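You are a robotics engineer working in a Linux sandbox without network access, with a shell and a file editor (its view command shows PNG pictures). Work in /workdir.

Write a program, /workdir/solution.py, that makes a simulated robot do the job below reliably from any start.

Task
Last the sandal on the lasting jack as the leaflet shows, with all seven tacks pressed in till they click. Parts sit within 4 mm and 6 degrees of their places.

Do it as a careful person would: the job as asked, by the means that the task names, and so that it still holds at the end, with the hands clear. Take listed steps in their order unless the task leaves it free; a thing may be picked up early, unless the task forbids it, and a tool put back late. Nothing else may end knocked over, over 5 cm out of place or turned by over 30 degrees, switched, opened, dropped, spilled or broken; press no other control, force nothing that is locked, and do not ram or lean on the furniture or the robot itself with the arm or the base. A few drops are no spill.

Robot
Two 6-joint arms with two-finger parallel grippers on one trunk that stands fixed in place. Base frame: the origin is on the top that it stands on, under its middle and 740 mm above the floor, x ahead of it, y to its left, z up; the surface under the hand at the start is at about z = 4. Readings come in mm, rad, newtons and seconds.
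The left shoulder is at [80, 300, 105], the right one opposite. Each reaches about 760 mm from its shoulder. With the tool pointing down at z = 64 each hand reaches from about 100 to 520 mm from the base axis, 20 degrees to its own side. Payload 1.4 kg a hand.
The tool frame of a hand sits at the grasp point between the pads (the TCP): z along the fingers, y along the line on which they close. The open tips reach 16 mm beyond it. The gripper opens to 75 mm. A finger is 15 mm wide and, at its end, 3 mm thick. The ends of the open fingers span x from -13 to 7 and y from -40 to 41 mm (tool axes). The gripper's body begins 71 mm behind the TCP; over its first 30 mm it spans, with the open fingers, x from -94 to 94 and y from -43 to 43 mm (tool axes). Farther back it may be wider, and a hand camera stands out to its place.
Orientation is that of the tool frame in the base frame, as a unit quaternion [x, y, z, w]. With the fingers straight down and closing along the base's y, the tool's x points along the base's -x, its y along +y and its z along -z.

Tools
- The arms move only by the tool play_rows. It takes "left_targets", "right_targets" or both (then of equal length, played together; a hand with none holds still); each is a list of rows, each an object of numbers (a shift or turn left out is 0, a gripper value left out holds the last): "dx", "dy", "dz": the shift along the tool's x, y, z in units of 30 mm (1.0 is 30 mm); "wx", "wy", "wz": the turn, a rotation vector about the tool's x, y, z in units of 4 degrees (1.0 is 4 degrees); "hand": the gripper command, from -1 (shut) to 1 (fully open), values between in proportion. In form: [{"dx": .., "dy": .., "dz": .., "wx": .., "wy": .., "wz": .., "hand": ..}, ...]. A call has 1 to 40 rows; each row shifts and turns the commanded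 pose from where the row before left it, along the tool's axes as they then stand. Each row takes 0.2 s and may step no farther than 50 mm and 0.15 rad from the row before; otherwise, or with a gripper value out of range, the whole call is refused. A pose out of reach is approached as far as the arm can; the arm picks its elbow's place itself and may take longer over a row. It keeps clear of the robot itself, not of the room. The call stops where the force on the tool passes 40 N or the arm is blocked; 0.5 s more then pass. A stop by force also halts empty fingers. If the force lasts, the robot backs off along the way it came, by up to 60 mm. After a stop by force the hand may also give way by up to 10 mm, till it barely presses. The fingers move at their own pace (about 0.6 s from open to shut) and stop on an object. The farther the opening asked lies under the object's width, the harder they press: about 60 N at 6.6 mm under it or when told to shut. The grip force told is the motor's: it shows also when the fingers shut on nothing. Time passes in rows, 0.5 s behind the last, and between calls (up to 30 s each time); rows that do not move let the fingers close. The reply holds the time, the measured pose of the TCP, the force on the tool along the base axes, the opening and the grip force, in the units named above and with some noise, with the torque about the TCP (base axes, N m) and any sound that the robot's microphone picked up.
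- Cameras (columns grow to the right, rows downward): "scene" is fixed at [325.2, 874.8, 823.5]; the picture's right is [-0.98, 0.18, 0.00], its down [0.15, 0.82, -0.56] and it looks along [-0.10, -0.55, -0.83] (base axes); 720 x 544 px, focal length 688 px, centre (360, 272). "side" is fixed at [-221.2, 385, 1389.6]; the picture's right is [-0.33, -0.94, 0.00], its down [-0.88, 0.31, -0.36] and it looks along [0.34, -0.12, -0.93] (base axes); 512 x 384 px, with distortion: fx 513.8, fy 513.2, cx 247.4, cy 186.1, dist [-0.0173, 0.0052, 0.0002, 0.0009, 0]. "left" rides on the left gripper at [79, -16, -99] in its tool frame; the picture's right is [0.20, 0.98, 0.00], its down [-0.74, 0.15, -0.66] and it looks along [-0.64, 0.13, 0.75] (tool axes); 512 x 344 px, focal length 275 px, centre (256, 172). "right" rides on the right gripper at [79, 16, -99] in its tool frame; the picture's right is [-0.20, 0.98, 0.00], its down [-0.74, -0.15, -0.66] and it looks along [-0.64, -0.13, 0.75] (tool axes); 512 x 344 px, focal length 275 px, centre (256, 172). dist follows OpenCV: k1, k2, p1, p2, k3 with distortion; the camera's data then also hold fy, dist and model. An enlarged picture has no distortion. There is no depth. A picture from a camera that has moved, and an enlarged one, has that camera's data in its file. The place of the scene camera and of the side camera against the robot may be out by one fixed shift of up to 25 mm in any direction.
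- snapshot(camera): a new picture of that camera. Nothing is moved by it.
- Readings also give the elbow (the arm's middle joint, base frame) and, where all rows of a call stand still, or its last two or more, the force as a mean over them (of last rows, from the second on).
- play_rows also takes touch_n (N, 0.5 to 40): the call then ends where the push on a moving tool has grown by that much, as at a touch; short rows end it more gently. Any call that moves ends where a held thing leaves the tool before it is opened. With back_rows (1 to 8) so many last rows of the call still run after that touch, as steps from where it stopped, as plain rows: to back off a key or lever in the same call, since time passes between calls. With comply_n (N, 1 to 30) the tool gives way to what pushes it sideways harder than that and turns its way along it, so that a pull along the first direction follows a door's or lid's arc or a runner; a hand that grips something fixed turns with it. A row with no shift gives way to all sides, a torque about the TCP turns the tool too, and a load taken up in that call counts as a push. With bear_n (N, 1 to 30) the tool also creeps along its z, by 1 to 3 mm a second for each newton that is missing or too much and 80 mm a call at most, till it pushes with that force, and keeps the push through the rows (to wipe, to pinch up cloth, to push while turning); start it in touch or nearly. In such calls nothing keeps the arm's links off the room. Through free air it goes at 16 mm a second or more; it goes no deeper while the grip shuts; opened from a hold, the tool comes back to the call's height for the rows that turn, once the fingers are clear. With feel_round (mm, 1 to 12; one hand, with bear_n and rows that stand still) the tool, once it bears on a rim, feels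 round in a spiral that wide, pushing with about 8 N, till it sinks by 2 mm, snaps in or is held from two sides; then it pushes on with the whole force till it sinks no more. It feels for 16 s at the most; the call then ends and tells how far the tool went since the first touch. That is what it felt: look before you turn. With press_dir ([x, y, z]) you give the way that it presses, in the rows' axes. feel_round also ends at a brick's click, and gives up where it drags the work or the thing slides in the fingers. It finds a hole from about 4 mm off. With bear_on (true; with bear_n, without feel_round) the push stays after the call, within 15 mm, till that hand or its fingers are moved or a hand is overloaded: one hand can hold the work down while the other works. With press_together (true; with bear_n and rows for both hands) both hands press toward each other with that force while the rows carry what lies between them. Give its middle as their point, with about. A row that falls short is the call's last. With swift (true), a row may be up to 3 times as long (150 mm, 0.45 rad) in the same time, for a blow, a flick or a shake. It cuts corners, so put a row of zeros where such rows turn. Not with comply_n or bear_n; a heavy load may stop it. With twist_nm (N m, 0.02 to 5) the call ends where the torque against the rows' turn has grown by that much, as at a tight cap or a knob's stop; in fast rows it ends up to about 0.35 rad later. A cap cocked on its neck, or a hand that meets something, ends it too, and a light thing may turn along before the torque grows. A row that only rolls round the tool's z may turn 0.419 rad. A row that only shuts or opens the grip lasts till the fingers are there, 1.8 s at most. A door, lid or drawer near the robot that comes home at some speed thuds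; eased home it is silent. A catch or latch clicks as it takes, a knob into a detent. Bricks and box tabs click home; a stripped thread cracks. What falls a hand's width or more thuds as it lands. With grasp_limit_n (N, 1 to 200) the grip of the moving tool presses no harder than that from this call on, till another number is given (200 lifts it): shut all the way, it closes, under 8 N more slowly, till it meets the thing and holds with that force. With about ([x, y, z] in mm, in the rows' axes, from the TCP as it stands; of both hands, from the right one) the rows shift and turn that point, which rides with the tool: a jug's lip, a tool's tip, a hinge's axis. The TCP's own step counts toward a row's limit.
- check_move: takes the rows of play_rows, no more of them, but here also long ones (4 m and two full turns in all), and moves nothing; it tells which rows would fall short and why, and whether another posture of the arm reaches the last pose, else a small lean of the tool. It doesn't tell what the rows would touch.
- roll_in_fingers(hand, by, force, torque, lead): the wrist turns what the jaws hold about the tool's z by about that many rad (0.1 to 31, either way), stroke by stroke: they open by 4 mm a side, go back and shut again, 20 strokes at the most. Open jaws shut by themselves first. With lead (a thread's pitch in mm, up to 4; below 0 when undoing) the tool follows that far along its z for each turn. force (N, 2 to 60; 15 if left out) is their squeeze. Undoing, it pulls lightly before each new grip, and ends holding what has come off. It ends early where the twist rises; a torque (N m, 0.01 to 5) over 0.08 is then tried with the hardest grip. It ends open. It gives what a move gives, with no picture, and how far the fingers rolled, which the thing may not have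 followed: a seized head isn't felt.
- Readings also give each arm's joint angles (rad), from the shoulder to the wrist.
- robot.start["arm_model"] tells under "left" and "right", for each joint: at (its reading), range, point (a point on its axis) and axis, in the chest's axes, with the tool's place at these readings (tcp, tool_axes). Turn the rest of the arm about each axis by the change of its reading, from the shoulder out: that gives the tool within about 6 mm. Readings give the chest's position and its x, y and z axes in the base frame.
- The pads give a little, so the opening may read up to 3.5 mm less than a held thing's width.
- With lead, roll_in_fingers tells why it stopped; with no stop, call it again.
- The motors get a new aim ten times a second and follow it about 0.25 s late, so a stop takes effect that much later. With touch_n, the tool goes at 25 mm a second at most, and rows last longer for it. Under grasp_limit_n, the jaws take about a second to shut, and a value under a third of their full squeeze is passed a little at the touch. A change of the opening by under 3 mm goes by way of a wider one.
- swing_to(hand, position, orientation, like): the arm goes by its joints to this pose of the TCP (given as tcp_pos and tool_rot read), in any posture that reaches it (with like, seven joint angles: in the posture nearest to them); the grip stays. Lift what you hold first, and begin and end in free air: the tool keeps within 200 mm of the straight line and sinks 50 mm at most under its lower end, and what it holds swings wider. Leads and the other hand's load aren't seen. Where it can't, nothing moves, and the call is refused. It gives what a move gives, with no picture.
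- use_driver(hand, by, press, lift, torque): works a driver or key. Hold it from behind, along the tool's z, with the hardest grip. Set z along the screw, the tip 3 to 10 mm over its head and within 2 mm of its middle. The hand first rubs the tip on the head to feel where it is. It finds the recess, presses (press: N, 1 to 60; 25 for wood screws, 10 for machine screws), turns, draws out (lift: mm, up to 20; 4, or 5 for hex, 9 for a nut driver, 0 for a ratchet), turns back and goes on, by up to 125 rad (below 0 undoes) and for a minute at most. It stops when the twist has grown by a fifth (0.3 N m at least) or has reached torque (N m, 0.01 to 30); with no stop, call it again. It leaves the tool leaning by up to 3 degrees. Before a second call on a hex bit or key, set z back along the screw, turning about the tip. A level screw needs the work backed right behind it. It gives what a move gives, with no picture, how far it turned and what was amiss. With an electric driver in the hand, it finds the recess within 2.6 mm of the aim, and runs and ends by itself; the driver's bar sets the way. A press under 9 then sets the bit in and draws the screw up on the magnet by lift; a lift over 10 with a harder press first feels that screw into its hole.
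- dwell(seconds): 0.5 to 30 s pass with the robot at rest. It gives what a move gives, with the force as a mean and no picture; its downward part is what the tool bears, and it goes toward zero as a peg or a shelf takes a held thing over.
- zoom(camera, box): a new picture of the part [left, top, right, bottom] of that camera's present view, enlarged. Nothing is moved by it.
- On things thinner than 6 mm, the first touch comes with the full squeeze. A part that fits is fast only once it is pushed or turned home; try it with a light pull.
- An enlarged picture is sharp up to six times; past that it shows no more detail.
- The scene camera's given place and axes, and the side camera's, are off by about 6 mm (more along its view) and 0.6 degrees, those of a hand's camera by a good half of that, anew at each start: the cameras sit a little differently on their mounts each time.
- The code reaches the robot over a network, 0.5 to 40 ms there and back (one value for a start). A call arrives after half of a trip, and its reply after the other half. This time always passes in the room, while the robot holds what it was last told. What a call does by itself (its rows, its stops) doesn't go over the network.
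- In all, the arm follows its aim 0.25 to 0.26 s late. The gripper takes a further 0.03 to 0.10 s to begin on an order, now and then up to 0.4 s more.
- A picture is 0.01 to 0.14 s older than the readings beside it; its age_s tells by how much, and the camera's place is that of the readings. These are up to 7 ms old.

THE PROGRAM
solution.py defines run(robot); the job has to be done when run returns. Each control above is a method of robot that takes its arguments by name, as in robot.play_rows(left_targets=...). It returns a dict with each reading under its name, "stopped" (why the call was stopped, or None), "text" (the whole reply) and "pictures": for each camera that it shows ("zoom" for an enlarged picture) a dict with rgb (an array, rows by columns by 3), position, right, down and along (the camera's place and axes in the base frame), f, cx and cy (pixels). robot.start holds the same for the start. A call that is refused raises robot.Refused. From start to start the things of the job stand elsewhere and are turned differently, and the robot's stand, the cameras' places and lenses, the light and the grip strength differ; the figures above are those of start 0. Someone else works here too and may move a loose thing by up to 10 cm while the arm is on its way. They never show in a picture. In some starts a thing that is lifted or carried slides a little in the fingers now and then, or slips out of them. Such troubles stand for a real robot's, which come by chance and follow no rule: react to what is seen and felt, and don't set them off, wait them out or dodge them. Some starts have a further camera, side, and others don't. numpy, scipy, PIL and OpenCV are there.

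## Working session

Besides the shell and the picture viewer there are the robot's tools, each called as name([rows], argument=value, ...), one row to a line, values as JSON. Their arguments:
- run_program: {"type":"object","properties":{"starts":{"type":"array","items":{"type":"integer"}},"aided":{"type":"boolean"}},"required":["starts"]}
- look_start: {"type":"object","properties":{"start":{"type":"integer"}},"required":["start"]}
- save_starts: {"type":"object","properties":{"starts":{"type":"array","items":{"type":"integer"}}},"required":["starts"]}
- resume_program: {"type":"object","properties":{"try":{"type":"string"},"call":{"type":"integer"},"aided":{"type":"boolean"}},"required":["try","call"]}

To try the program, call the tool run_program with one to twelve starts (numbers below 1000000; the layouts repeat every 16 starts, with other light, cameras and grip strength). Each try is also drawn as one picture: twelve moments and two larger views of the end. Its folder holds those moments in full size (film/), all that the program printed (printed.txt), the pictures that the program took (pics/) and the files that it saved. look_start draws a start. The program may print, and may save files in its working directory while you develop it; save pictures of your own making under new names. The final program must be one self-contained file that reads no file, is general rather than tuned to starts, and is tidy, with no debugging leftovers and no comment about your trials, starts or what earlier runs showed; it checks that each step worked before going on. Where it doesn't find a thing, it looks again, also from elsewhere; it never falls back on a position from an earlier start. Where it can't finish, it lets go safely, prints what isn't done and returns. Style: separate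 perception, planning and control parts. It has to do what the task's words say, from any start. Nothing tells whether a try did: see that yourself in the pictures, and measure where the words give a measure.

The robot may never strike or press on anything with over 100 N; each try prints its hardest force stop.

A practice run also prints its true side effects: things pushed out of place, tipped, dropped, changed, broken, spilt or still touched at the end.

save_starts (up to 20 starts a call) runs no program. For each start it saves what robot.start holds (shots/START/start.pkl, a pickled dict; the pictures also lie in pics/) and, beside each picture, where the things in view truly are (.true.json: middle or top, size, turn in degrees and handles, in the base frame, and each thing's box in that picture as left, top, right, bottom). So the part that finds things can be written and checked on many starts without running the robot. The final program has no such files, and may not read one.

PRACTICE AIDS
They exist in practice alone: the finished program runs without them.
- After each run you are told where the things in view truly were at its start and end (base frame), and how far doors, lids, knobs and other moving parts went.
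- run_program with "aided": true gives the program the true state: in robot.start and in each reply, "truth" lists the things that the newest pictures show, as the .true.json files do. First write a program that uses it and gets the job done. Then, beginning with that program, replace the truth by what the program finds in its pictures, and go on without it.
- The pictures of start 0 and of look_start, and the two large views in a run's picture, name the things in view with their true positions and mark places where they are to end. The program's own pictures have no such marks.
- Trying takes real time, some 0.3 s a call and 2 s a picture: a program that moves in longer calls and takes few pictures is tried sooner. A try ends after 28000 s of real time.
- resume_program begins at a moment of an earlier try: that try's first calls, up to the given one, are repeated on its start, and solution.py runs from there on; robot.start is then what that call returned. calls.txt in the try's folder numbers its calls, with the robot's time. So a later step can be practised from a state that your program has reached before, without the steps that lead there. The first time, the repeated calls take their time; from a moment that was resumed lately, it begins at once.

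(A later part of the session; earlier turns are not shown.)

```bash
cd /workdir; cat src/a_geom.py src/b0_mesh.py src/b1_parts.py src/b2_grasps.py
```

```text
import collections
import functools
import itertools
import math

import cv2
import numpy as np
from scipy import ndimage
from scipy.optimize import least_squares
from scipy.sparse.csgraph import dijkstra
from scipy.spatial import ConvexHull, cKDTree
from scipy.spatial.transform import Rotation

# ======================================================================
# Geometry: poses are 4x4 matrices, lengths are mm
# ======================================================================

X, Y, Z = np.eye(3)
DEG = math.pi / 180


def unit(v):
    v = np.asarray(v, float)
    return v / np.maximum(np.linalg.norm(v, axis=-1, keepdims=True), 1e-12)


def rot(vector):
    return cv2.Rodrigues(np.asarray(vector, float).reshape(3, 1))[0]


def rotvec(matrix):
    return Rotation.from_matrix(matrix[..., :3, :3]).as_rotvec()


def pose(position=(0, 0, 0), rotation=None):
    T = np.eye(4)
    T[:3, 3] = position
    if rotation is not None:
        T[:3, :3] = rotation
    return T


def twist(v):
    """The pose given by a shift v[:3] and a rotation vector v[3:]."""
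    return pose(v[:3], rot(v[3:6]))


def inv(T):
    return pose(-T[:3, :3].T @ T[:3, 3], T[:3, :3].T)


def apply(T, points):
    return np.asarray(points, float) @ T[:3, :3].T + T[:3, 3]


def carried(poses, points):
    """The same points in each of many poses: (..., number of points, 3)."""
    return points @ np.swapaxes(poses[..., :3, :3], -1, -2) + poses[..., None, :3, 3]


def shifted(T, by):
    """The pose moved by one shift, or by each of many."""
    by = np.asarray(by, float)
    out = np.broadcast_to(T, np.broadcast_shapes(T.shape[:-2], by.shape[:-1]) + (4, 4)).copy()
    out[..., :3, 3] += by
    return out


def turned_about(T, point, vector):
    R = rot(vector)
    return pose(point - R @ point, R) @ T


def frame_zy(position, z, y):
    """The pose with this z axis whose y axis is nearest to y."""
    z = unit(z)
    x = unit(np.cross(y, z))
    return pose(position, np.column_stack([x, np.cross(z, x), z]))


def gap(A, B):
    """Distance (mm) and angle (rad) between two poses."""
    cosine = (np.trace(A[:3, :3].T @ B[:3, :3]) - 1) / 2
    return np.linalg.norm(A[:3, 3] - B[:3, 3]), math.acos(min(1.0, max(-1.0, cosine)))


def blend(A, B, share):
    turn = rotvec(B[:3, :3] @ A[:3, :3].T)
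    return pose(A[:3, 3] + share * (B[:3, 3] - A[:3, 3]), rot(share * turn) @ A[:3, :3])


def compass(count):
    angles = np.arange(count) * 2 * math.pi / count
    return np.c_[np.cos(angles), np.sin(angles), np.zeros(count)]


def axis_rotations(axis, angles):
    """Rotation matrices about one axis for an array of angles."""
    K = np.cross(np.eye(3), axis)
    s, c = np.sin(angles)[..., None, None], np.cos(angles)[..., None, None]
    return np.eye(3) + s * K + (1 - c) * (K @ K)


class Kinematics:
    """One arm's joints, from the model that the robot tells at the start. Its level takes readings to the bench's frame."""

    JOINTS = [0, 1, 3, 4, 5, 6]

    def __init__(self, model, chest):
        self.at = np.array(model["at"])[self.JOINTS]
        self.low, self.high = np.array(model["range"])[self.JOINTS].T
        self.points = np.array(model["point"])[self.JOINTS] + chest
        self.axes = unit(np.array(model["axis"])[self.JOINTS])
        axes = Rotation.from_matrix(np.array(model["tool_axes"]).T).as_matrix()
        self.tool = pose(np.array(model["tcp"]) + chest, axes)
        p, a = self.points, self.axes
        self.base, self.level = p[0], np.eye(4)
        wrist = p[5] + a[5] * np.dot(p[4] - p[5], a[5])
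        self.wrist_in_tool = apply(inv(self.tool), wrist)
        self.ahead = unit(np.cross(a[1], Z))
        flat = [np.array([np.dot(v - p[0], self.ahead), v[2]]) for v in (p[1], p[2], p[3], wrist)]
        self.shoulder = flat[0]
        links = np.diff(flat, axis=0)
        self.lengths = np.linalg.norm(links, axis=1)
        self.slopes = np.arctan2(links[:, 0], links[:, 1])
        # Keep away from a straight elbow and from the wrist's two singular postures.
        self.low[2] = max(self.low[2], self.at[2] - self.slopes[1] + self.slopes[0] + 0.3)
        self.low[4], self.high[4] = self.low[4] + 0.15, self.high[4] - 0.15

    def frames(self, q):
        """How each link has moved from the model's posture: (..., 6, 4, 4)."""
        q = np.asarray(q, float)
        out = np.zeros(q.shape[:-1] + (6, 4, 4))
        T = self.level
        for j in range(6):
            step = np.zeros(q.shape[:-1] + (4, 4))
            R = axis_rotations(self.axes[j], q[..., j] - self.at[j])
            step[..., :3, :3], step[..., 3, 3] = R, 1
            step[..., :3, 3] = self.points[j] - R @ self.points[j]
            T = T @ step
            out[..., j, :, :] = T
        return out

    def forward(self, q):
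        return self.frames(q)[..., 5, :, :] @ self.tool

    def joint_lines(self, q):
        """A point on each joint's axis, the axes, and the tool's pose."""
        F = self.frames(q)
        points = np.einsum("...jab,jb->...ja", F[..., :3, :3], self.points) + F[..., :3, 3]
        axes = np.einsum("...jab,jb->...ja", F[..., :3, :3], self.axes)
        return points, axes, F[..., 5, :, :] @ self.tool

    def inverse(self, T):
        """Elbow-up joint angles for tool poses (..., 4, 4); NaN where out of reach."""
        T = inv(self.level) @ T
        R = T[..., :3, :3]
        wrist = R @ self.wrist_in_tool + T[..., :3, 3]
        flat = wrist - self.base
        yaw = np.arctan2(flat @ np.cross(Z, self.ahead), flat @ self.ahead)
        basis = np.column_stack([self.ahead, np.cross(Z, self.ahead), Z])
        rest = np.swapaxes(axis_rotations(Z, yaw), -1, -2) @ R @ self.tool[:3, :3].T
        along = rest @ self.tool[:3, 2] @ basis
        own = self.tool[:3, 2] @ basis
        side = np.arcsin(np.clip(along[..., 1], -1, 1)) - math.asin(own[1])
        pitch = np.arctan2(-along[..., 0], -along[..., 2]) - math.atan2(-own[0], -own[2])
        swing = side * np.sign(np.cross(self.axes[4], self.tool[:3, 2]) @ basis[:, 1])
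        done = axis_rotations(self.axes[1], pitch) @ axis_rotations(self.axes[4], swing)
        spin = np.swapaxes(done, -1, -2) @ rest @ self.tool[:3, 0]
        roll = np.arctan2(spin @ np.cross(self.axes[5], self.tool[:3, 0]), spin @ self.tool[:3, 0])
        upper, fore, hand = self.lengths
        r = np.hypot(flat[..., 0], flat[..., 1]) - hand * np.sin(self.slopes[2] + pitch) - self.shoulder[0]
        z = wrist[..., 2] - hand * np.cos(self.slopes[2] + pitch) - self.shoulder[1]
        with np.errstate(invalid="ignore"):
            bend = np.arccos((r * r + z * z - upper ** 2 - fore ** 2) / (2 * upper * fore))
        lift = np.arctan2(r, z) - np.arctan2(fore * np.sin(bend), upper + fore * np.cos(bend))
        d2, d3 = lift - self.slopes[0], bend - (self.slopes[1] - self.slopes[0])
        d4 = (pitch - d2 - d3 + self.at[3] + math.pi) % (2 * math.pi) - math.pi - self.at[3]
        return self.at + np.stack([yaw * self.axes[0][2], d2, d3, d4, swing, roll], -1)

    def margin(self, q):
        """How far (rad) the nearest joint is from its end; negative beyond it or out of reach."""
        room = np.minimum(q - self.low, self.high - q).min(-1)
        return np.where(np.isnan(room), -9.0, room)


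class Mesh:
    """A triangle mesh with lines drawn on it (rims of holes, labels)."""

    def __init__(self, points, faces=(), lines=(), line_normals=(), smooth=False):
        self.points = np.asarray(points, float).reshape(-1, 3)
        self.faces = np.asarray(faces, int).reshape(-1, 3)
        self.lines = np.asarray(lines, int).reshape(-1, 2)
        self.line_normals = np.asarray(line_normals, float).reshape(-1, 3)
        self.smooth = np.broadcast_to(smooth, len(self.faces))
        self._edges = None

    def __add__(self, other):
        n = len(self.points)
        return Mesh(np.r_[self.points, other.points], np.r_[self.faces, other.faces + n],
                    np.r_[self.lines, other.lines + n], np.r_[self.line_normals, other.line_normals],
                    np.r_[self.smooth, other.smooth])

    def moved(self, T):
        faces = self.faces if np.linalg.det(T[:3, :3]) > 0 else self.faces[:, ::-1]
        return Mesh(apply(T, self.points), faces, self.lines, self.line_normals @ T[:3, :3].T, self.smooth)

    @property
    def normals(self):
        a, b, c = self.points[self.faces].transpose(1, 0, 2)
        return unit(np.cross(b - a, c - a))

    @property
    def edges(self):
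        """Each edge's two ends, the normals on both of its sides, and whether it is a visible crease."""
        if self._edges is None:
            ends = self.faces[:, [0, 1, 1, 2, 2, 0]].reshape(-1, 2)
            order = np.argsort(ends.min(1) * len(self.points) + ends.max(1), kind="stable").reshape(-1, 2)
            sides = self.normals[order // 3]
            cosine = (sides[:, 0] * sides[:, 1]).sum(1)
            crease = (cosine < math.cos(50 * DEG)) & ~self.smooth[order // 3].all(1)
            keep = cosine < 0.99999
            self._edges = (np.r_[ends[order[:, 0]][keep], self.lines],
                           np.r_[sides[keep], np.repeat(self.line_normals[:, None], 2, 1)],
                           np.r_[crease[keep], np.ones(len(self.lines), bool)])
        return self._edges

    def surface(self, spacing):
        """Points spread over the surface, no farther apart than about this."""
        out = []
        for a, b, c in self.points[self.faces]:
            n = int(max(np.linalg.norm(b - a), np.linalg.norm(c - b), np.linalg.norm(a - c)) * 2 / spacing) + 1
            i, j = np.triu_indices(n + 1)
            out.append(a + np.outer(i / n, b - a) + np.outer(1 - j / n, c - a))
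        out = np.concatenate(out)
        return out[np.unique(np.round(out / spacing), axis=0, return_index=True)[1]]


def loft(rings, smooth=False):
    """A closed body through rings of equally many points, each in full sight of its first point."""
    rings = np.asarray(rings, float)
    index = np.arange(rings.shape[0] * rings.shape[1]).reshape(rings.shape[:2])
    a, b = index[:-1], np.roll(index, -1, 1)[:-1]
    c, d = index[1:], np.roll(index, -1, 1)[1:]
    walls = np.r_[np.stack([a, b, d], -1).reshape(-1, 3), np.stack([a, d, c], -1).reshape(-1, 3)]
    caps = [(r[0], r[k], r[k + 1]) for r in (np.roll(index[0, ::-1], 1), index[-1]) for k in range(1, len(r) - 1)]
    faces, points = np.r_[walls, caps], rings.reshape(-1, 3)
    if np.linalg.det(points[faces]).sum() < 0:
        faces = faces[:, ::-1]
    return Mesh(points, faces, smooth=(np.arange(len(faces)) < len(walls)) & smooth)


def box(xs, ys, zs):
    return loft([[(xs[i], ys[j], z) for i, j in ((0, 0), (1, 0), (1, 1), (0, 1))] for z in zs])


def circle(x, y, z, radius, sides=16):
    angle = (np.arange(sides) + 0.5) * 2 * math.pi / sides
    return np.c_[x + radius * np.cos(angle), y + radius * np.sin(angle), np.full(sides, z)]


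def turned(x, y, profile, sides=16):
    """A round body about a vertical axis; the profile lists (z, radius)."""
    return loft([circle(x, y, z, radius, sides) for z, radius in profile], smooth=True)


def drawn(points, normal=Z):
    index = np.arange(len(points))
    return Mesh(points, lines=np.c_[index, np.roll(index, -1)], line_normals=[normal] * len(points))


def joined(meshes):
    return functools.reduce(Mesh.__add__, meshes)


def offset_line(line, by):
    """A polyline in the plane, moved to its left."""
    left = unit(np.diff(line, axis=0)) @ np.array([[0, 1], [-1, 0]])
    before, after = np.r_[left[:1], left], np.r_[left, left[-1:]]
    return line + by * (before + after) / (1 + (before * after).sum(1, keepdims=True))


# ======================================================================
# What the parts, the bench and the hands look like
#
# The last's frame has its origin at the heel end of the sole, x toward the toe and z out of the sole.
# The parts that go on it share these axes; the bench is given in the jack's frame.
# ======================================================================

LAST_SECTIONS = np.array([      # x, depth, half widths at the shares of the depth in LAST_LEVELS
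    [0.6, 53.0, 7.1, 6.8, 6.3, 5.3, 4.6, 4.2, 3.8], [9.2, 66.8, 18.3, 17.7, 16.4, 13.6, 11.6, 10.5, 9.8],
    [22, 73.8, 23.9, 23.4, 21.8, 17.6, 14.6, 12.6, 11.3], [46, 73.8, 25.5, 25.4, 23.9, 18.9, 15.1, 12.6, 11.4],
    [85, 73.8, 25.8, 25.7, 24.2, 19.5, 15.3, 12.6, 11.4], [101, 65.2, 27.2, 27.1, 25.4, 21.1, 16.5, 13.0, 11.4],
    [116, 53.0, 31.1, 31.0, 29.5, 24.9, 19.1, 14.3, 11.9], [131, 43.0, 35.4, 35.3, 34.2, 28.7, 22.0, 15.3, 12.3],
    [146, 36.1, 37.6, 37.5, 36.5, 30.6, 22.9, 15.2, 11.7], [161, 31.1, 38.0, 37.9, 36.9, 30.8, 22.3, 15.0, 10.3],
    [181, 26.0, 36.6, 36.5, 35.1, 29.5, 20.7, 14.8, 7.4], [201, 21.5, 32.5, 32.4, 30.1, 25.7, 19.0, 14.4, 4.0],
    [213.4, 18.2, 27.6, 27.5, 25.3, 22.2, 17.8, 13.7, 1.8], [221, 14.2, 23.0, 22.9, 21.0, 19.0, 15.9, 12.2, 0.6],
    [225.8, 12.1, 17.2, 17.1, 15.7, 14.3, 12.3, 9.4, 0.2]])
LAST_LEVELS = np.array([0, 0.2, 0.45, 0.68, 0.85, 0.96, 1])
INSOLE_OUTLINE = [(0, 5.1), (3, 11.4), (10.8, 19.4), (21.4, 23.7), (46, 25.8), (86, 26.1), (101, 27.6), (116, 31.5),
                  (131, 35.9), (146, 38.0), (161, 38.3), (181, 36.9), (201, 32.9), (214.3, 27.4), (222, 22.2), (226, 16.3)]
HOLES = {"vamp strap": [(140, -27), (140, 27)], "toe band": [(185, -24), (185, 24)],
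         "heel piece": [(34, -16), (34, 16), (210, 0)]}
PINS = (64, 108)
INSOLE, SHEET, SHANK = 2.4, 1.8, 1.5        # thicknesses
TAB_TOP = INSOLE + SHEET
LAST_ON_JACK = pose([-50.3, 0, 134])
LAST_WEIGHT, LAST_BALANCE = 3.0, (97, 0, -25)       # N, and where it acts
LAST_ON_STAND = pose([-206.1, 145.3, 88])
MIRROR = np.diag([1.0, -1, 1, 1])


def hole_rims(places, z, radius, normal=Z):
    return joined([drawn(circle(x, y, z + 0.05 * normal[2], radius, 12), normal) for x, y in places])


def last_shape():
    halves = [np.c_[np.full(7, row[0]), row[2:], -row[1] * LAST_LEVELS] for row in LAST_SECTIONS]
    body = loft([np.r_[half, half[::-1] * [1, -1, 1]] for half in halves])
    pins = [turned(x, 0, [(0, 1.65), (5.4, 1.65), (8.8, 0.5)], 8) for x in PINS]
    return joined([body, hole_rims(sum(HOLES.values(), []), 0, 1.6), hole_rims([(30.8, 0), (69.8, 0)], -73.8, 6.3, -Z)] + pins)


def insole_shape():
    holes = sum(HOLES.values(), []) + [(x, 0) for x in PINS]
    sheet = loft([[(x, w, 0), (x, -w, 0), (x, -w, -INSOLE), (x, w, -INSOLE)] for x, w in INSOLE_OUTLINE])
    return sheet + hole_rims(holes, 0, 2.1) + hole_rims(holes, -INSOLE, 2.1, -Z)


def shank_shape():
    holes = [(-22, 0), (22, 0)]
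    return joined([box([-32, 32], [-8, 8], [-SHANK, 0]), box([-13.8, 13.8], [-1.6, 1.6], [0, 0.7]),
                   hole_rims(holes, 0, 2.55), hole_rims(holes, -SHANK, 2.55, -Z)])


def strap_rims(half_width, heel_side, toe_side):
    """The outer lines of a strap's two rims, from one tab's end round to the other's."""
    halves = [np.c_[np.full(len(side), x), side] for x, side in ((-half_width, heel_side), (half_width, toe_side))]
    return np.array([np.r_[half, half[::-1] * [1, -1, 1]] for half in halves])


def strap_shape(rims, hole):
    inner = [np.c_[rim[:, 0], offset_line(rim[:, 1:], -SHEET)] for rim in rims]
    holes = [(0, -hole), (0, hole)]
    band = loft(np.stack([rims[0], rims[1], inner[1], inner[0]], 1))
    return band + hole_rims(holes, 0, 2.55) + hole_rims(holes, -SHEET, 2.55, -Z)


VAMP_RIMS = strap_rims(
    12, [(18, 0), (42.4, 0), (42.4, -12.8), (39.7, -26.9), (30.3, -41.8), (22.6, -48.3), (12.3, -53.9)],
    [(18, 0), (42.4, 0), (42.4, -10.4), (39.7, -21.8), (30.2, -33.6), (22.5, -38.6), (12.3, -42.9)])
BAND_RIMS = strap_rims(
    11, [(15.1, 0), (41.8, 0), (41.5, -10.4), (39.0, -19.0), (29.6, -28.9), (22.6, -32.9), (12.2, -36.3)],
    [(15.1, 0), (38.0, 0), (37.6, -9.8), (35.4, -17.0), (26.8, -25.4), (20.6, -28.3), (12.4, -31.0)])


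def heel_shape():
    halves = ([(14, 29.3), (-12.6, 28.2), (-26.4, 22.2), (-34.7, 13.8), (-38, 5.6)],
              [(14, 7.7), (-9, 7.7), (-14.8, 5.7), (-17.7, 3.9), (-18.6, 1.6)])
    outer, inner = [np.r_[half, np.array(half)[::-1] * [1, -1]] for half in halves]
    wall = offset_line(outer, 2.0)
    corners = [(wall, -SHEET), (wall, -28.7), (outer, -28.7), (outer, 0), (inner, 0), (inner, -SHEET)]
    holes = [(0, -16), (0, 16)]
    body = loft(np.stack([np.c_[line, np.full(len(line), z)] for line, z in corners], 1))
    return body + hole_rims(holes, 0, 2.45) + hole_rims(holes, -SHEET, 2.45, -Z)


def tack_shape():
    head = turned(0, 0, [(0, 5.0), (0.9, 5.9), (2.5, 5.95), (7, 5.3), (11.5, 5.75), (13.4, 5.95), (14, 5.5)])
    return head + turned(0, 0, [(-12, 0.15), (-8.6, 0.9), (0, 0.9)], 8)


def posts(x, y, z):
    """The two posts and the toe rest that carry the last, standing on the level z."""
    pair = [turned(x + dx, y, [(z, 4.6), (z + top - 2.6, 4.6), (z + top, 3)], 12) for dx, top in ((-19.5, 36), (19.5, 21.8))]
    return joined(pair + [box([x + 60.8, x + 71], [y - 10.7, y + 10.7], [z, z + 26.4])])


JACK = joined([box([-64.3, 64.3], [-49.8, 39.1], [0, 8.2]), box([-36.3, 72.2], [-13.6, 13.6], [52.4, 60.2]),
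               turned(0, 0, [(8.2, 27), (16, 17.3), (52.4, 14.2)]), posts(0, 0, 60.2),
               drawn([(-45, -47.7, 8.5), (45.5, -47.7, 8.5), (45.5, -31.1, 8.5), (-45, -31.1, 8.5)])])
STAND = box([-204, -80], [115, 175], [0, 14]) + posts(-155.8, 145.3, 14)
RACKS = [([-196, -130], [-65, 65], [0, 18]),                                            # tack block
         ([91, 99], [205, 234], [0, 14]), ([99, 145], [215, 224], [0, 14]), ([145, 153], [205, 234], [0, 14]),
         ([234, 270.5], [-34, 34], [0, 36]), ([300.5, 333], [-34, 34], [0, 28]),         # strap racks
         ([81, 90], [108, 168], [0, 14]), ([90, 270], [130, 146], [0, 14])]              # insole rack
BENCH = joined([JACK, STAND] + [box(*rack) for rack in RACKS])
NEIGHBOURS = [([380, 800], [-85, 460], [40, 70]), ([430, 800], [280, 300], [0, 300]),    # the next job's kit, the wall
              ([-700, 700], [470, 480], [0, 600])]
LEAFLET = box([-154, 267], [0, 200], [-20, 312]).moved(pose([0, 275, 0], rot(X * -30.8 * DEG)))
NEXT_TABLES = joined([box([-480, -333], [y, y + 150], [-1, 0]) for y in range(-330, 400, 150)] + [box([380, 460], [-85, 400], [0, 40])])
WORK_AREA = np.array([[-400, -290], [385, 330]])

FINGER_SECTIONS = np.array([    # z, the rear and front x, the inner y, the outer y at the rear and at the front
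    [14.1, -1.9, 5.0, 0, 0.5, 0.5], [12.65, -5.6, 6.8, 0, 1.1, 2.3], [5.05, -12.2, 7.2, 0, 2.0, 3.4],
    [-2.0, -17.9, 7.3, 0, 3.6, 4.55], [-12.45, -25.9, 7.5, 0, 5.7, 6.15], [-22, -34.0, 7.7, 0.5, 9.3, 9.6],
    [-37, -46.8, 8.0, 1.3, 16.2, 15.5], [-47, -59.3, 8.0, 2.0, 20.6, 19.7], [-54, -84, 8.0, 2.5, 24.0, 23.7],
    [-63, -86, 8.0, 2.5, 27.0, 27.0], [-76, -86, 8.0, 2.5, 28.0, 28.0]])
FINGER_CORNERS = np.array([(x, y, z) for z, rear, front, inner, _, outer in FINGER_SECTIONS
                           for x in (rear, front) for y in (inner, outer)])
FINGERTIP, OPEN = 14.1, 75.0


@functools.lru_cache(64)
def fingers(opening, swell=0.0):
    """Both fingers in the tool frame, if wanted a little larger than life."""
    one = loft([[(rear - swell, inner, z + swell), (front + swell, inner, z + swell),
                 (front + swell, at_front + swell, z + swell), (rear - swell, at_rear + swell, z + swell)]
                for z, rear, front, inner, at_rear, at_front in FINGER_SECTIONS]).moved(pose(Y * opening / 2))
    return one + one.moved(MIRROR)


@functools.lru_cache(64)
def hand_shape(opening):
    """What of the hand hides things from its own camera."""
    return fingers(opening, 0.6) + box([-94, 12], [-50, 50], [-100, -60])


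# ======================================================================
# How each part can be held, how it can lie, and the way to its place
# ======================================================================

Grasp = collections.namedtuple("Grasp", "pose width approach touching cost")
TILTS = (-45, -30, -15, 0, 15, 30, 45)


def grasps_across(centre, closing, approach, width, reach, tilts=TILTS, cost=0.0, touching=False):
    """Grasps about one line of closing: the fingertips pass the centre by the reach, along the approach.

    Touching grasps are those whose fingertips come down on what the part lies on.
    """
    closing = unit(closing)
    approach = unit(approach - closing * np.dot(approach, closing))
    grasps = []
    for tilt, side in itertools.product(tilts, (1, -1)):
        R = frame_zy(centre, rot(closing * tilt * DEG) @ approach, side * closing)[:3, :3]
        middle = R @ [0.5, 0, min(10, FINGERTIP - reach / 2)]
        ahead = ((FINGER_CORNERS[:16] * [1, 0, 1] @ R.T - middle) @ approach).max()
        origin = np.array(centre) - middle + approach * (reach - ahead)
        grasps.append(Grasp(pose(origin, R), width, approach, touching, cost + 0.4 * (tilt / 45) ** 2))
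    return grasps


def last_grasps():
    grasps = []
    for x, cost in ((88, 0), (76, 0.3), (60, 0.8)):
        grasps += grasps_across((x, 0, 0), Y, -Z, 51.6, 26, (-60,) + TILTS + (60,), cost)
    for (x, depth, cost), side in itertools.product(((136, 42, 2), (146, 38, 2.5), (160, 33, 3.5)), (-1, 1)):
        grasps += grasps_across((x, 0, -depth / 2), Z, side * Y, depth, 5, cost=cost)
    return grasps


def insole_grasps():
    grasps = grasps_across((86, 0, 0), Y, -Z, 52.2, INSOLE, cost=2.0, touching=True)
    for x, cost in ((86, 0), (74, 0.4), (56, 1.0)):
        grasps += grasps_across((x, 0, 0), Y, -Z, 52.2, 6, cost=cost)
    return grasps


def shank_grasps():
    return [g for x, cost in ((0, 0), (-12, 0.3), (12, 0.3), (-24, 1), (24, 1))
            for g in grasps_across((x, 0, 0), Y, -Z, 16, SHANK, (-40, -25, 0, 25, 40), cost, touching=True)]


def tab_grasps(rims, reach, touching=False):
    """Grasps from above, across one tab from rim to rim."""
    width, middle = rims[1, 0, 0] - rims[0, 0, 0], rims[0, 0, 1] + 8
    return [g for side in (-1, 1) for g in grasps_across((0, side * middle, 0), X, -Z, width, reach, touching=touching)]


def strap_grasps(rims):
    width, grasps = rims[1, 0, 0] - rims[0, 0, 0], tab_grasps(rims, 6)
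    for k in range(len(rims[0]) - 1):
        ends = rims[:, k:k + 2].mean(1)
        inward = unit(np.cross(rims[:, k + 1].mean(0) - rims[:, k].mean(0), ends[1] - ends[0]))
        inward *= np.sign(np.dot(inward, rims.mean((0, 1)) - ends[0]))
        tab = k in (0, len(rims[0]) - 2)
        if tab or k in (2, 4, 6, 8, 10):
            for near, far in (ends, ends[::-1]):
                grasps += grasps_across(near + inward * SHEET / 2, inward, far - near, SHEET, 11,
                                        (-55, -30, 0, 30, 55), 0.0 if tab or k == 6 else 0.4)
        if k in (2, 6, 10):
            grasps += grasps_across(ends.mean(0), X, inward, width, 8, (-30, 0, 30), 0.5)
    return grasps


def heel_grasps():
    sides = (((0, 0, 0), -Z, 15, 0), ((-9, 0, 0), -Z, 15, 0.2), ((-2, 0, -28.7), Z, 15, 0), ((0, 0, -12), X, 10, 0.5))
    return [g for centre, approach, reach, cost in sides for g in grasps_across(centre, Y, approach, 58, reach, cost=cost)]


def tack_grasps():
    from_side = grasps_across((0, 0, 8), Y, -X, 12, 5, (-50, -45, -38, -20, 0, 20, 38, 45, 50))
    return from_side + grasps_across((0, 0, 0), Y, Z, 12, 11, (-45, 0, 45), 0.5)


class Part:
    """A kind of part. Its rests are the poses in which it lies still with its middle over the origin."""

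    def __init__(self, name, mesh, grasps, downs, turns=1):
        self.name, self.mesh, self.grasps = name, mesh, grasps
        self.turns = [pose(rotation=rot(Z * 2 * math.pi * k / turns)) for k in range(turns)]
        self.centre = (mesh.points.min(0) + mesh.points.max(0)) / 2
        self.radius = np.linalg.norm(mesh.points - self.centre, axis=1).max()
        self.hull = ConvexHull(mesh.points)
        self.corners = mesh.points[self.hull.vertices]
        self.rests = [self.resting(down) for down in downs]

    def resting(self, down):
        faces = self.hull.equations[:, :3]
        down = faces[np.argmax(faces @ unit(down))]
        T = inv(frame_zy(self.centre, -down, Y if abs(down[1]) < 0.7 else Z))
        return shifted(T, -Z * apply(T, self.corners)[:, 2].min())

    def middle(self, T):
        return apply(T, self.centre)

    def cloud(self):
        return self.mesh.surface(np.clip(self.radius / 30, 1.6, 3.0))

    def tinted(self):
        """Some points of the surface that have the part's colour."""
        points = self.cloud[self.cloud[:, 2] > 0.5] if self.name == "tack" else self.cloud
        return points[np.random.default_rng(0).permutation(len(points))[:90]]

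    def sketch(self):
        """Few points that stand for the part while it is carried."""
        return self.mesh.surface(np.clip(self.radius / 5, 5, 16))


LAST = Part("last", last_shape(), last_grasps(), [(0.384, 0, -0.923), (-0.085, 0.969, -0.231), (-0.085, -0.969, -0.231), Z])
INSOLE_PART = Part("insole", insole_shape(), insole_grasps(), [-Z])
SHANK_PART = Part("shank", shank_shape(), shank_grasps(), [-Z], turns=2)
VAMP = Part("vamp strap", strap_shape(VAMP_RIMS, 27), strap_grasps(VAMP_RIMS), [(0.417, 0, -0.909), X, -X, Z])
BAND = Part("toe band", strap_shape(BAND_RIMS, 24), strap_grasps(BAND_RIMS), [(0.234, 0, -0.972), X, -X, Z])
HEEL = Part("heel piece", heel_shape(), heel_grasps(), [-Z, Z])
TACK = Part("tack", tack_shape(), tack_grasps(), [-X, Z], turns=16)
JACK_PART = Part("jack", JACK, [], [-Z])
PARTS = [LAST, INSOLE_PART, SHANK_PART, VAMP, BAND, HEEL, TACK]

PLACES = {LAST: pose(), INSOLE_PART: pose([0, 0, INSOLE]), SHANK_PART: pose([86, 0, INSOLE + SHANK]),
          VAMP: pose([140, 0, TAB_TOP]), BAND: pose([185, 0, TAB_TOP]), HEEL: pose([34, 0, TAB_TOP])}
```

```bash
cd /workdir; cat src/e_arm.py src/f_look.py src/g_hands.py src/h_job.py
```

```text
# ======================================================================
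# Control: one arm with its gripper and its camera
# ======================================================================

class Trouble(Exception):
    """A step did not go as planned."""


def eased(length):
    """The shares of a way at which its rows end; the length is given in longest rows."""
    for count in itertools.count(1):
        k = np.arange(count)
        pace = np.minimum(np.minimum((k + 1) / 2.2, ((count - k) / 3.6) ** 1.6), 1)
        if pace.sum() >= length:
            return np.cumsum(pace) / pace.sum()


class Arm:
    """Poses and joint angles are the true ones, by the calibration, unless they are called readings."""

    STIFFNESS = np.array([80, 80, 80, 10, 10, 10.0])        # N m / rad
    FRICTION, STICTION = 0.0052, 0.009                      # rad by which a joint trails, and may stick
    PARK = np.array([-0.5, 0.1, 1.4, 1.0, 1.57, 0])

    def __init__(self, robot, name):
        self.robot, self.name = robot, name
        self.kin = Kinematics(robot.start["arm_model"][name], np.round(np.array(robot.start["chest position"]) / 5) * 5)
        self.heading, self.bias, self.stand, self.held, self.in_hand = np.zeros(6), np.zeros(6), 0, None, None
        self.grasp = None
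        self.lens, self.mounts, self.sounds = robot.start["pictures"][name], [], []
        self.read(robot.start)
        self.command, self.parked = self.kin.forward(self.q_read), False
        self.calibration = Calibration(self.kin, inv(self.reading) @ told_pose(self.lens))
        self.balls = hand_balls(np.sign(self.calibration.told_mount[1, 3]))

    def read(self, reply):
        self.reading = pose(reply[self.name + "_tcp_pos"], Rotation.from_quat(reply[self.name + "_tool_rot"]).as_matrix())
        self.q_read = self.kin.inverse(self.kin.level @ self.reading)
        self.opening, self.force = reply[self.name + "_opening"], np.array(reply[self.name + "_ft_force"])

    @property
    def q(self):
        return self.q_read + self.calibration.error(self.q_read, self.heading)

    @property
    def pose(self):
        return self.kin.forward(self.q)

    @property
    def camera(self):
        return self.pose @ self.calibration.mount()

    def learn_camera(self, views):
        """Takes the camera's told mount and its colour cast from all its pictures so far."""
        mounts = np.array(self.mounts)
        self.calibration.told_mount = pose(mounts[:, :3, 3].mean(0), Rotation.from_matrix(mounts[:, :3, :3]).mean().as_matrix())
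        self.calibration.bench_hue = bench_hue(views)
        for view in views:
            view.update()

    def level(self, change):
        self.kin.level, self.command = change @ self.kin.level, change @ self.command

    def margin(self, q):
        return self.kin.margin(q - self.calibration.values[:6])

    def hold(self, thing, in_hand=None):
        self.held, self.in_hand = thing, in_hand
        if thing:
            thing.pose = self.pose @ in_hand

    def give(self, q, force, point):
        """By how much the joints' commands must lead for a force (N) on the world at a point of the tool."""
        points, axes, tool = self.kin.joint_lines(q)
        return np.cross(axes, apply(tool, point) - points) @ force / 1000 / self.STIFFNESS

    def carrying(self, q):
        if not self.held or self.held.part is not LAST:
            return 0
        return self.give(q, LAST_WEIGHT * Z, apply(self.in_hand, LAST_BALANCE))

    def play(self, commands, opening=None, **options):
        """Plays commanded poses as rows."""
        rows = []
        for T in commands:
            step = inv(self.command) @ T
            values = np.r_[step[:3, 3] / 30, rotvec(step) / (4 * DEG)]
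            rows.append(dict(zip(("dx", "dy", "dz", "wx", "wy", "wz"), map(float, values))))
            self.command = T
        if opening is not None:
            rows[0]["hand"] = float(np.clip(2 * opening / OPEN - 1, -1, 1))
        self.stand, self.parked = self.stand + 1, False
        for first in range(0, len(rows), 40):
            reply = self.robot.play_rows(**{self.name + "_targets": rows[first:first + 40]}, **options)
            self.read(reply)
            self.sounds += [line for line in reply["text"].splitlines() if "sound" in line or "click" in line]
            if reply["stopped"]:
                self.command = self.kin.forward(self.q_read)
                raise Trouble(f"the {self.name} arm was stopped: {reply['stopped']}")

    def follow(self, path, opening=None, press=None, free=True):
        """Goes through postures, one a row. Each joint's command leads by what its friction and its load take.

        press adds a lead for each row. Only a free arm learns from where it comes to rest.
        """
        q, heading, commands = self.q, self.heading, []
        lead = self.kin.inverse(self.command) - self.q_read - self.carrying(q) - self.bias
        lead = np.clip(lead, -self.STICTION, self.STICTION)
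        for k, target in enumerate(path):
            way = np.sign(target - q) * (np.abs(target - q) > 0.0005)
            lead = np.where(way == 0, lead, way * np.maximum(way * lead, self.FRICTION))
            q, heading = np.where(way == 0, q, target), np.where(way == 0, heading, way)
            reading = q - self.calibration.error(q, heading)
            commands.append(reading + lead + self.bias + self.carrying(q) + (0 if press is None else press[k]))
        before = self.q_read if len(path) < 3 else reading - 0.01 * heading
        self.heading = self.heading if len(path) < 3 else heading
        try:
            self.play(self.kin.forward(np.array(commands)), opening)
        finally:
            self.heading = np.clip(self.heading + (self.q_read - before) / self.calibration.PLAY[0], -1, 1)
            if self.held:
                self.held.pose = self.pose @ self.in_hand
        if free:
            lead = commands[-1] - self.q_read - self.carrying(q)
            self.bias = np.clip(self.bias, lead - self.STICTION, lead + self.STICTION).clip(-0.06, 0.06)

    def paced(self, postures, step):
        """Rows along a fine chain of postures that start and end gently."""
        if np.isnan(postures).any() or self.margin(postures[1:]).min() < min(self.margin(postures[0]), 0) - 0.01:
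            raise Trouble(f"the {self.name} arm cannot reach that far")
        tools = self.kin.forward(postures)
        gaps = np.array([gap(a, b) for a, b in zip(tools, tools[1:])])
        run = np.r_[0, np.cumsum(np.max(gaps / [step, min(0.125, step / 180)], 1) + 1e-9)]
        marks = eased(run[-1]) * run[-1]
        return np.column_stack([np.interp(marks, run, joint) for joint in postures.T])

    def travel(self, route, opening=None):
        step = 26 if self.held and self.held.part is LAST else 43
        self.follow(np.concatenate([self.paced(np.linspace(a, b, 30), step) for a, b in zip([self.q] + route, route)]), opening)

    def line(self, poses, step):
        poses = [self.pose] + list(poses)
        fine = [blend(a, b, share) for a, b in zip(poses, poses[1:]) for share in np.arange(6) / 6] + poses[-1:]
        return self.paced(self.kin.inverse(np.array(fine)), step)

    def move(self, poses, step=14, opening=None, free=True):
        """Moves the tool in straight lines through poses."""
        self.follow(self.line(poses, step), opening, free=free)

    def settle(self, T, point=(0, 0, 8), within=0.5, tries=3):
        """Nudges the arm till a point of the tool is where the pose T puts it."""
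        for _ in range(tries):
            q, now = self.q, self.pose
            miss = apply(T, point) - apply(now, point)
            if gap(T, now)[1] > 0.7 * DEG:
                target = self.kin.inverse(T)
            elif np.linalg.norm(miss) > within:
                points, axes, _ = self.kin.joint_lines(q)
                levers = np.cross(axes, apply(now, point) - points)[:3]
                turns = np.linalg.solve(levers.T, miss)
                target = q + np.r_[turns * (np.abs(turns) * np.linalg.norm(levers, axis=1) > within / 2), 0, 0, 0]
            else:
                break
            self.follow([target] if np.linalg.norm(miss) < 3 else self.paced(np.array([q, target]), 8))

    def grip(self, opening, force=200):
        self.play([self.command], opening, grasp_limit_n=force)

    def touch_down(self, direction, expected, most=8.0):
        """Creeps along a direction till the tool is held up, about the expected distance on. Returns how far it went."""
        start, ahead = self.pose, expected + 1.5
        while True:
            self.move([shifted(start, ahead * direction)], 4, free=False)
            gone = np.dot(self.pose[:3, 3] - start[:3, 3], direction)
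            say("  touch", round(ahead, 1), round(gone, 1), self.force)  #D
            if ahead - gone > 1.4 or ahead > expected + most:
                return gone
            ahead += 2.0

    def relax(self):
        """Takes away what the command leads by, so that the tool presses on nothing."""
        self.play([self.kin.forward(self.q_read + self.bias + self.carrying(self.q))])

    def look(self, points=None, border=6.0):
        """A picture, enlarged so that it just holds these points with a border (mm) around them."""
        width, height = self.lens["rgb"].shape[1::-1]
        span = width
        if points is not None:
            seen = apply(inv(self.camera), points)
            depth = np.maximum(seen[:, 2:], 30)
            pixels = self.lens["f"] * seen[:, :2] / depth + [self.lens["cx"], self.lens["cy"]]
            margin = self.lens["f"] * border / depth
            low, high = np.maximum((pixels - margin).min(0), 0), np.minimum((pixels + margin).max(0), [width, height])
            span = max(((high - low) * [1, width / height]).max(), width / 6)
        if span > 0.85 * width:
            picture = self.robot.snapshot(camera=self.name)["pictures"][self.name]
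        else:
            size = np.array([span, span * height / width])
            corner = np.clip((low + high - size) / 2, 0, [width, height] - size)
            picture = self.robot.zoom(camera=self.name, box=[float(v) for v in np.r_[corner, corner + size]])["pictures"]["zoom"]
        self.mounts.append(inv(self.reading) @ told_pose(picture))
        view = View(picture, self.calibration, self.heading, self.opening, (self.name, self.stand), self.load)
        keep_view(self, view)  #D
        return view

    @property
    def load(self):
        return (self.held.part.mesh, self.in_hand) if self.held else None

    def viewpoint(self, tool):
        return Viewpoint(self.lens, tool, self.calibration.mount(), self.opening, self.load)


# ======================================================================
# Control: moving the arms about, and looking for things
# ======================================================================

SURVEY = {"left": [(0.22, -0.25, 1.81, 1.37, 1.15, 0.24), (0.47, -0.21, 1.64, 1.14, 0.95, 1.48), (0.49, 0.06, 1.76, 0.82, 1.03, 1.55),
                   (0.69, 0.43, 1.12, 1.17, 0.94, 1.37), (0.82, 0.06, 1.45, 1.41, 1.42, 1.76), (0.91, 0.01, 1.64, 1.12, 2.12, -1.0),
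                   (0.89, -0.52, 2.07, 1.07, 2.08, -1.6), (1.01, 0.09, 1.66, 1.33, 2.24, -1.75)],
          "right": [(0.55, 0.39, 1.16, 1.36, 1.0, 0.4), (0.56, -0.44, 1.81, 1.34, 1.18, 0.81), (0.27, -0.41, 2.15, 0.96, 0.96, 1.76),
                    (0.18, 0.01, 1.53, 1.36, 0.84, 1.66), (0.79, 0.53, 1.02, 1.45, 0.97, 1.18), (1.02, -0.07, 1.84, 1.42, 2.29, -0.94),
                    (0.97, 0.3, 1.35, 0.98, 2.23, -1.72), (1.03, -0.41, 1.74, 1.31, 2.1, -1.69)]}


class Lookout:
    """Moves the arms through free air and keeps the scene up to date."""

    def __init__(self, robot):
        self.robot = robot
        self.arms = [Arm(robot, "left"), Arm(robot, "right")]
        self.scene = Scene(self.arms)
        self.views = []     # the pictures of the bench taken since anything on it was last moved

    def go(self, arm, q, opening=None):
        other = self.scene.other(arm)
        if not other.parked and not other.held and q is not Arm.PARK:
            self.park(other)
        if arm.margin(q) < 0:
            raise Trouble(f"the {arm.name} arm cannot reach that far")
        load = apply(arm.in_hand, arm.held.part.sketch) if arm.held else None
        route = plan_route(arm, q, max(arm.opening, opening or 0), self.scene.around(arm), load)
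        if route is None:
            raise Trouble(f"the {arm.name} arm finds no free route")
        arm.travel(route, opening)

    def reach(self, arm, tool, opening=None):
        self.go(arm, arm.kin.inverse(tool), opening)

    def park(self, arm):
        self.go(arm, Arm.PARK)
        arm.parked = True

    def survey(self):
        """Calibrates the arms on the bench, finds the jack, and levels the base frame by it."""
        for arm in self.arms:
            arm.travel([arm.q - [0, 0.27, 0, 0, 0, 0]])
        for turn in (0, 0.25, -0.25):
            for arm in self.arms:
                for q in SURVEY[arm.name]:
                    self.go(arm, np.array(q) + [turn, 0, 0, 0, 0, 0])
                    self.views.append(arm.look())
                arm.learn_camera([view for view in self.views if view.calibration is arm.calibration])
            support = calibrate(self.views)
            jack = find_jack(self.views)
            say("calibration", support, "jack", jack.merit, jack.pose[:3, 3])  #D
            if np.median(support) > 40 and jack.merit > 0.5:
                break
        else:
            raise Trouble("the lasting jack is not to be seen")
        self.scene.jack = pose(jack.pose[:3, 3] * [1, 1, 0], rot(Z * math.atan2(jack.pose[1, 0], jack.pose[0, 0])))
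        for arm in self.arms:
            arm.level(self.scene.jack @ inv(jack.pose))
        for view in self.views:
            view.update()

    def peek(self, middle, radius, earlier=(), zoom=False):
        """A picture of a place from a free hand, from another side than the earlier ones."""
        plan = plan_view(self.scene, [arm for arm in self.arms if not arm.held], middle, radius, earlier)
        if plan is None:
            return []
        self.go(*plan, OPEN)
        self.views.append(plan[0].look(middle[None] if zoom else None, 1.5 * radius + 12))
        return self.views[-1:]

    def cover(self, hunting=False, visited=None, most=8):
        """Takes pictures of the parts of the bench that the present ones show least."""
        visited = [] if visited is None else visited
        for _ in range(most):
            place, lack = blind_spot(self.views, self.scene.jack, self.scene.footprints(), visited, hunting)
            say("  blind spot", place.round(), round(lack, 2))  #D
            if lack < 0.3 and not hunting:
                break
            self.peek(place, 70, best_views(self.views, place, 30, 2))
            visited.append(place)

    def examine(self, part, middle, expected=(), without=()):
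        """The best fit of a part near a place, from close pictures of two sides."""
        views = self.peek(middle, part.radius, zoom=True)
        views += self.peek(middle, part.radius, views, zoom=True)
        blockers = [(BENCH, self.scene.jack)] + [(t.part.mesh, t.pose) for t in self.scene.lying(without) if t.part is not TACK]
        fit = Search(part, middle, views, [(LEAFLET, self.scene.jack)], blockers).best(expected)
        say("  examined", part.name, middle.round(), part.middle(fit.pose).round(), round(fit.support, 2), round(fit.merit, 2))  #D
        return fit

    def take_stock(self, part, count, rejected, everywhere=False):
        """Adds to the scene what the present pictures show of a kind of part; doubtful ones get a closer look."""
        for fit in self.scene.find(part, self.views, count, everywhere, rejected):
            middle = part.middle(fit.pose)
            if 0.42 < fit.merit < SURE:
                fit = self.examine(part, middle, [fit.pose])
            twin = any(t.part is part and np.linalg.norm(t.middle - part.middle(fit.pose)) < 9 for t in self.scene.lying())
            if fit.merit > 0.68 and not twin:
                self.scene.things.append(Thing(part, fit.pose))
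            else:
                rejected.append(middle)

    def find_missing(self, needed, rounds=6):
        """Looks for all that is not in the scene, till at least the needed kind of part is at hand."""
        rejected, visited = collections.defaultdict(list), []
        self.cover(most=12)
        for attempt in range(rounds):
            for part in (LAST, INSOLE_PART, HEEL, BAND, VAMP, SHANK_PART, TACK):
                if self.scene.missing(part) > 0:
                    self.take_stock(part, self.scene.missing(part), rejected[part], attempt % 3 == 2)
            at_hand = any(t.part is needed and not t.placed for t in self.scene.things)
            if at_hand and (attempt >= 2 or not any(self.scene.missing(part) > 0 for part in PARTS)):
                return
            self.cover(True, visited, 2)
        raise Trouble(f"no {needed.name} is to be seen")


# ======================================================================
# Control: taking things up, changing the hold, and bringing them to their places
# ======================================================================

class Handling(Lookout):
    def forget(self, thing):
        """Takes a thing that is not where it should be out of the scene."""
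        self.scene.things.remove(thing)
        self.views = []

    def refit(self, thing, views, reach):
        """Updates the pose of a thing that is not in the hand which took the pictures."""
        leaning = all(abs(np.dot(rest[2, :3], thing.pose[2, :3])) < 0.995 for rest in thing.part.rests) and thing.part is not TACK
        tilt = 0.06 if leaning else 0.015
        fit = fit_shape(thing.part.mesh, thing.pose, views, reach, (8, 8, 2.5, tilt, tilt, 0.15), self.scene.blockers(thing))
        say("  refit", thing.part.name, round(fit.support, 2), round(fit.seen, 2), (thing.part.middle(fit.pose) - thing.middle).round(1), dpose(thing.pose, fit.pose))  #D
        draw("refit", views[-1], [(thing.part.mesh, fit.pose)])  #D
        if fit.support < 0.45 or fit.seen < 0.15 or shade(thing.part, fit.pose, views[-1]) < -0.3:
            return False
        thing.pose = fit.pose
        return True

    def seek_again(self, thing):
        """Looks for a thing around where it was."""
        self.views = []
        fit = self.examine(thing.part, thing.middle, [thing.pose], [thing])
        twin = any(t.part is thing.part and np.linalg.norm(t.middle - t.part.middle(fit.pose)) < 9 for t in self.scene.lying([thing]))
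        if fit.merit > 0.68 and not twin:
            thing.pose = fit.pose
        else:
            self.scene.things.remove(thing)

    def feel_in_hand(self, arm, views, reach):
        """Updates the pose of the held thing in the fingers."""
        part = arm.held.part
        fit = fit_shape(part.mesh, arm.in_hand, views, reach, (3, 0.7, 3, 0.04, 0.12, 0.04), in_hand=True)
        say("  in hand", part.name, round(fit.support, 2), round(fit.seen, 2), dpose(arm.in_hand @ pose(inv(arm.in_hand)[:3, 3]), fit.pose @ pose(inv(arm.in_hand)[:3, 3])))  #D
        draw("inhand", views[-1], [(part.mesh, views[-1].tool @ fit.pose)])  #D
        if fit.support < 0.4:
            return False
        arm.hold(arm.held, fit.pose)
        for view in views:
            view.load = arm.load
        return True

    def close_on(self, thing, work):
        """Brings the open hand to a thing, by sight, and shuts it. Returns whether the fingers hold something."""
        arm, grasp, views = work.arm, work.grasp, []
        planned = thing.pose = work.way[-1]
        for back, reach in ((45, 8), (16, 3)):
            tool = shifted(thing.pose @ grasp.pose, -back * work.direction)
            if views:
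                arm.move([tool])
            else:
                self.reach(arm, tool, work.opening)
            views.append(arm.look(apply(thing.pose, thing.part.corners), reach + 4))
            if not self.refit(thing, views, reach):
                arm.move([shifted(arm.pose, (back - 46) * work.direction)])
                self.seek_again(thing)
                raise Trouble(f"the {thing.part.name} is not where it was")
        if thing.part is TACK:
            thing.pose = spun_like(thing.pose, planned)
        tool = thing.pose @ grasp.pose
        above = shifted(tool, -2.5 * grasp.touching * work.direction)
        arm.move([above], 7)
        arm.settle(above, within=0.7, tries=2)
        if grasp.touching:
            arm.touch_down(work.direction, 2.5)
        arm.grip(0, 60 if thing.part in (LAST, TACK) else 25)
        self.views = []
        in_hand = inv(arm.pose) @ thing.pose
        say("  shut", thing.part.name, arm.opening, "for", round(grasp.width, 1), dpose(tool, arm.pose))  #D
        arm.grasp = grasp
        arm.hold(thing, squeezed(in_hand, inv(grasp.pose)))
        return grasp.width - 5.5 < arm.opening < grasp.width + 3

    def pick(self, thing, work):
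        arm = work.arm
        say("PICK", thing.part.name, arm.name, "width %.1f open %.1f cost %.2f" % (work.grasp.width, work.opening, work.cost), (work.way[-1] @ work.grasp.pose)[:3, 2])  #D
        if self.close_on(thing, work):
            start = arm.pose
            arm.move([shifted(start, T[:3, 3] - work.way[-1][:3, 3]) for T in work.way[-2::-1]], 10)
            if self.feel_in_hand(arm, [arm.look(apply(thing.pose, thing.part.corners))], 4):
                return
            arm.move([shifted(start, 2 * Z)], 10, free=False)
        self.let_go(arm, work)
        self.seek_again(thing)
        raise Trouble(f"the {thing.part.name} is not held as it should be")

    def let_go(self, arm, work):
        """Opens the hand and draws it back."""
        arm.hold(None)
        arm.relax()
        arm.grip(work.opening)
        arm.move([shifted(arm.pose, -45 * work.direction)], 12)

    def lay_down(self, work):
        arm, thing = work.arm, work.arm.held
        say("LAY", thing.part.name, work.way[-1][:3, 3])  #D
        self.reach(arm, work.way[0] @ inv(arm.in_hand))
        arm.move([shifted(work.way[-1], 4 * Z) @ inv(arm.in_hand)], 10)
        arm.touch_down(-Z, 4)
        self.let_go(arm, work)
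        thing.pose, self.views = work.way[-1], []
        if not self.refit(thing, [arm.look(apply(thing.pose, thing.part.corners), 12)], 8):
            self.seek_again(thing)

    def hand_over(self, giver, T, goal):
        """Holds the thing up in the pose T, and has the other hand take it with a grasp that works at the goal."""
        thing, taker = giver.held, self.scene.other(giver)
        say("HAND OVER", thing.part.name, T[:3, 3])  #D
        self.reach(giver, T @ inv(giver.in_hand))
        site = handover_site(self.scene, thing.part, thing.pose, giver, giver.q, giver.grasp, self.scene.hard_clouds([thing]))
        plan = plan_direct([taker], site, goal)
        if plan is None:
            raise Trouble(f"the {taker.name} hand cannot get at the {thing.part.name}")
        if not self.close_on(thing, plan[1]):
            self.let_go(taker, plan[1])
            giver.hold(thing, giver.in_hand)
            raise Trouble(f"the {taker.name} hand has missed the {thing.part.name}")
        self.let_go(giver, Work(giver, giver.grasp, None, thing.pose[:3, :3] @ giver.grasp.approach, giver.grasp.width + 12, 0))
        self.park(giver)
        self.feel_in_hand(taker, [taker.look(apply(thing.pose, thing.part.corners))], 5)

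    def fetch(self, thing, goal):
        """Gets a thing into a hand, with a hold that works at the goal. Returns the work to be done there."""
        for _ in range(7):
            if thing not in self.scene.things:
                raise Trouble(f"the {thing.part.name} is lost")
            arm = next((arm for arm in self.arms if arm.held is thing), None)
            if arm is None:
                work = plan_pick(self.scene, thing, goal)
                if work is None:
                    raise Trouble(f"no hand can get at the {thing.part.name}")
                self.pick(thing, work)
                continue
            hold = Work(arm, arm.grasp._replace(pose=inv(arm.in_hand), cost=0), None, None, None, 0)
            work = goal.work(arm, hold.grasp)
            if work:
                return work
            change = plan_change_of_hold(self.scene, thing, [hold], goal) or plan_relay(self.scene, thing, [hold], None)
            if change is None:
                raise Trouble(f"there is no room to lay the {thing.part.name} down")
            if isinstance(change[2], Work):
                self.lay_down(change[2])
            else:
                self.hand_over(arm, change[2], goal)
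        raise Trouble(f"no hold on the {thing.part.name} suits its place")


# ======================================================================
# The job
# ======================================================================

class Mounting:
    """A held thing on its way onto the jack or the last; both are measured anew as it comes nearer."""

    def __init__(self, job, thing, work, focus):
        self.job, self.scene, self.thing, self.work, self.arm = job, job.scene, thing, work, work.arm
        if thing.part is LAST:
            self.shape, self.base = BENCH, self.scene.jack
        else:
            self.shape, self.base = self.scene.assembly(), self.scene.thing(LAST).pose
        self.way, self.focus, self.views = inv(self.base) @ work.way, np.array(focus, float), []

    def tool(self, T):
        """The tool pose that gives the thing this pose on the base."""
        return self.base @ T @ inv(self.arm.in_hand)

    def measure(self, reach, wide=True):
        arm, own = self.arm, apply(inv(self.way[-1]), self.focus)
        views = [arm.look()] if wide else []
        views.append(arm.look(np.r_[apply(self.base, self.focus), apply(self.thing.pose, own)], 16 + reach))
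        if not self.job.feel_in_hand(arm, views, 2.5) and not self.job.feel_in_hand(arm, views, 7):
            raise Trouble(f"the {self.thing.part.name} is not held as it should be")
        self.views += views
        fit = fit_shape(self.shape, self.base, self.views, reach, (5, 5, 4, 0.012, 0.012, 0.03), samples=500)
        say("  base", round(fit.support, 2), round(fit.seen, 2), "doubt %.2f" % fit.doubt(self.focus), (apply(fit.pose, self.focus) - apply(self.base, self.focus)).mean(0).round(1), dpose(self.base, fit.pose))  #D
        for view in views:  #D
            draw("base", view, [(self.shape, fit.pose), (self.thing.part.mesh, self.thing.pose)])  #D
        if fit.support < 0.35:
            raise Trouble("the work is not where it was")
        self.base = fit.pose
        if self.thing.part is not LAST:
            self.scene.move_assembly(fit.pose)

    def line_up(self, brink=1):
        """Brings the thing along its way up to the brink, where it is about to touch."""
        hover = self.tool(self.way[0])
        self.job.reach(self.arm, plan_side_view(self.scene, self.arm, hover, self.shape, self.base, self.focus))
        self.measure(8)
        self.arm.move([self.tool(T) for T in self.way[:brink + 1]], 10)
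        self.measure(3)
        self.settle(self.way[brink])

    def settle(self, T):
        point = apply(self.arm.in_hand @ inv(self.way[-1]), self.focus.mean(0))
        self.arm.settle(self.tool(T), point)
        say("  settled", dpose(self.base @ T, self.thing.pose))  #D

    def go_on(self, poses, step=4):
        """Moves the thing on through poses on the base; returns how far from the last one it stays, in the base's axes."""
        self.arm.move([self.tool(T) for T in poses], step, free=False)
        own = apply(inv(self.way[-1]), self.focus.mean(0))
        short = apply(inv(self.base) @ self.thing.pose, own) - apply(poses[-1], own)
        say("  short", short.round(1), dpose(self.base @ poses[-1], self.thing.pose), self.arm.force)  #D
        return short


class Job(Handling):
    def mount_last(self):
        last = self.scene.thing(LAST)
        work = self.fetch(last, goal_site(self.scene, last, pose()))
        checkpoint(self, "last held")  #D
        mounting = Mounting(self, last, work, [(-19.5, 0, 96), (19.5, 0, 82)])
        mounting.line_up()
        checkpoint(self, "last lined up")  #D
        for z in (22, 14, 6, 2, -2, -5):
            mounting.go_on([shifted(mounting.way[-1], z * Z)])
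        self.let_go(work.arm, work)
        last.placed = True
```

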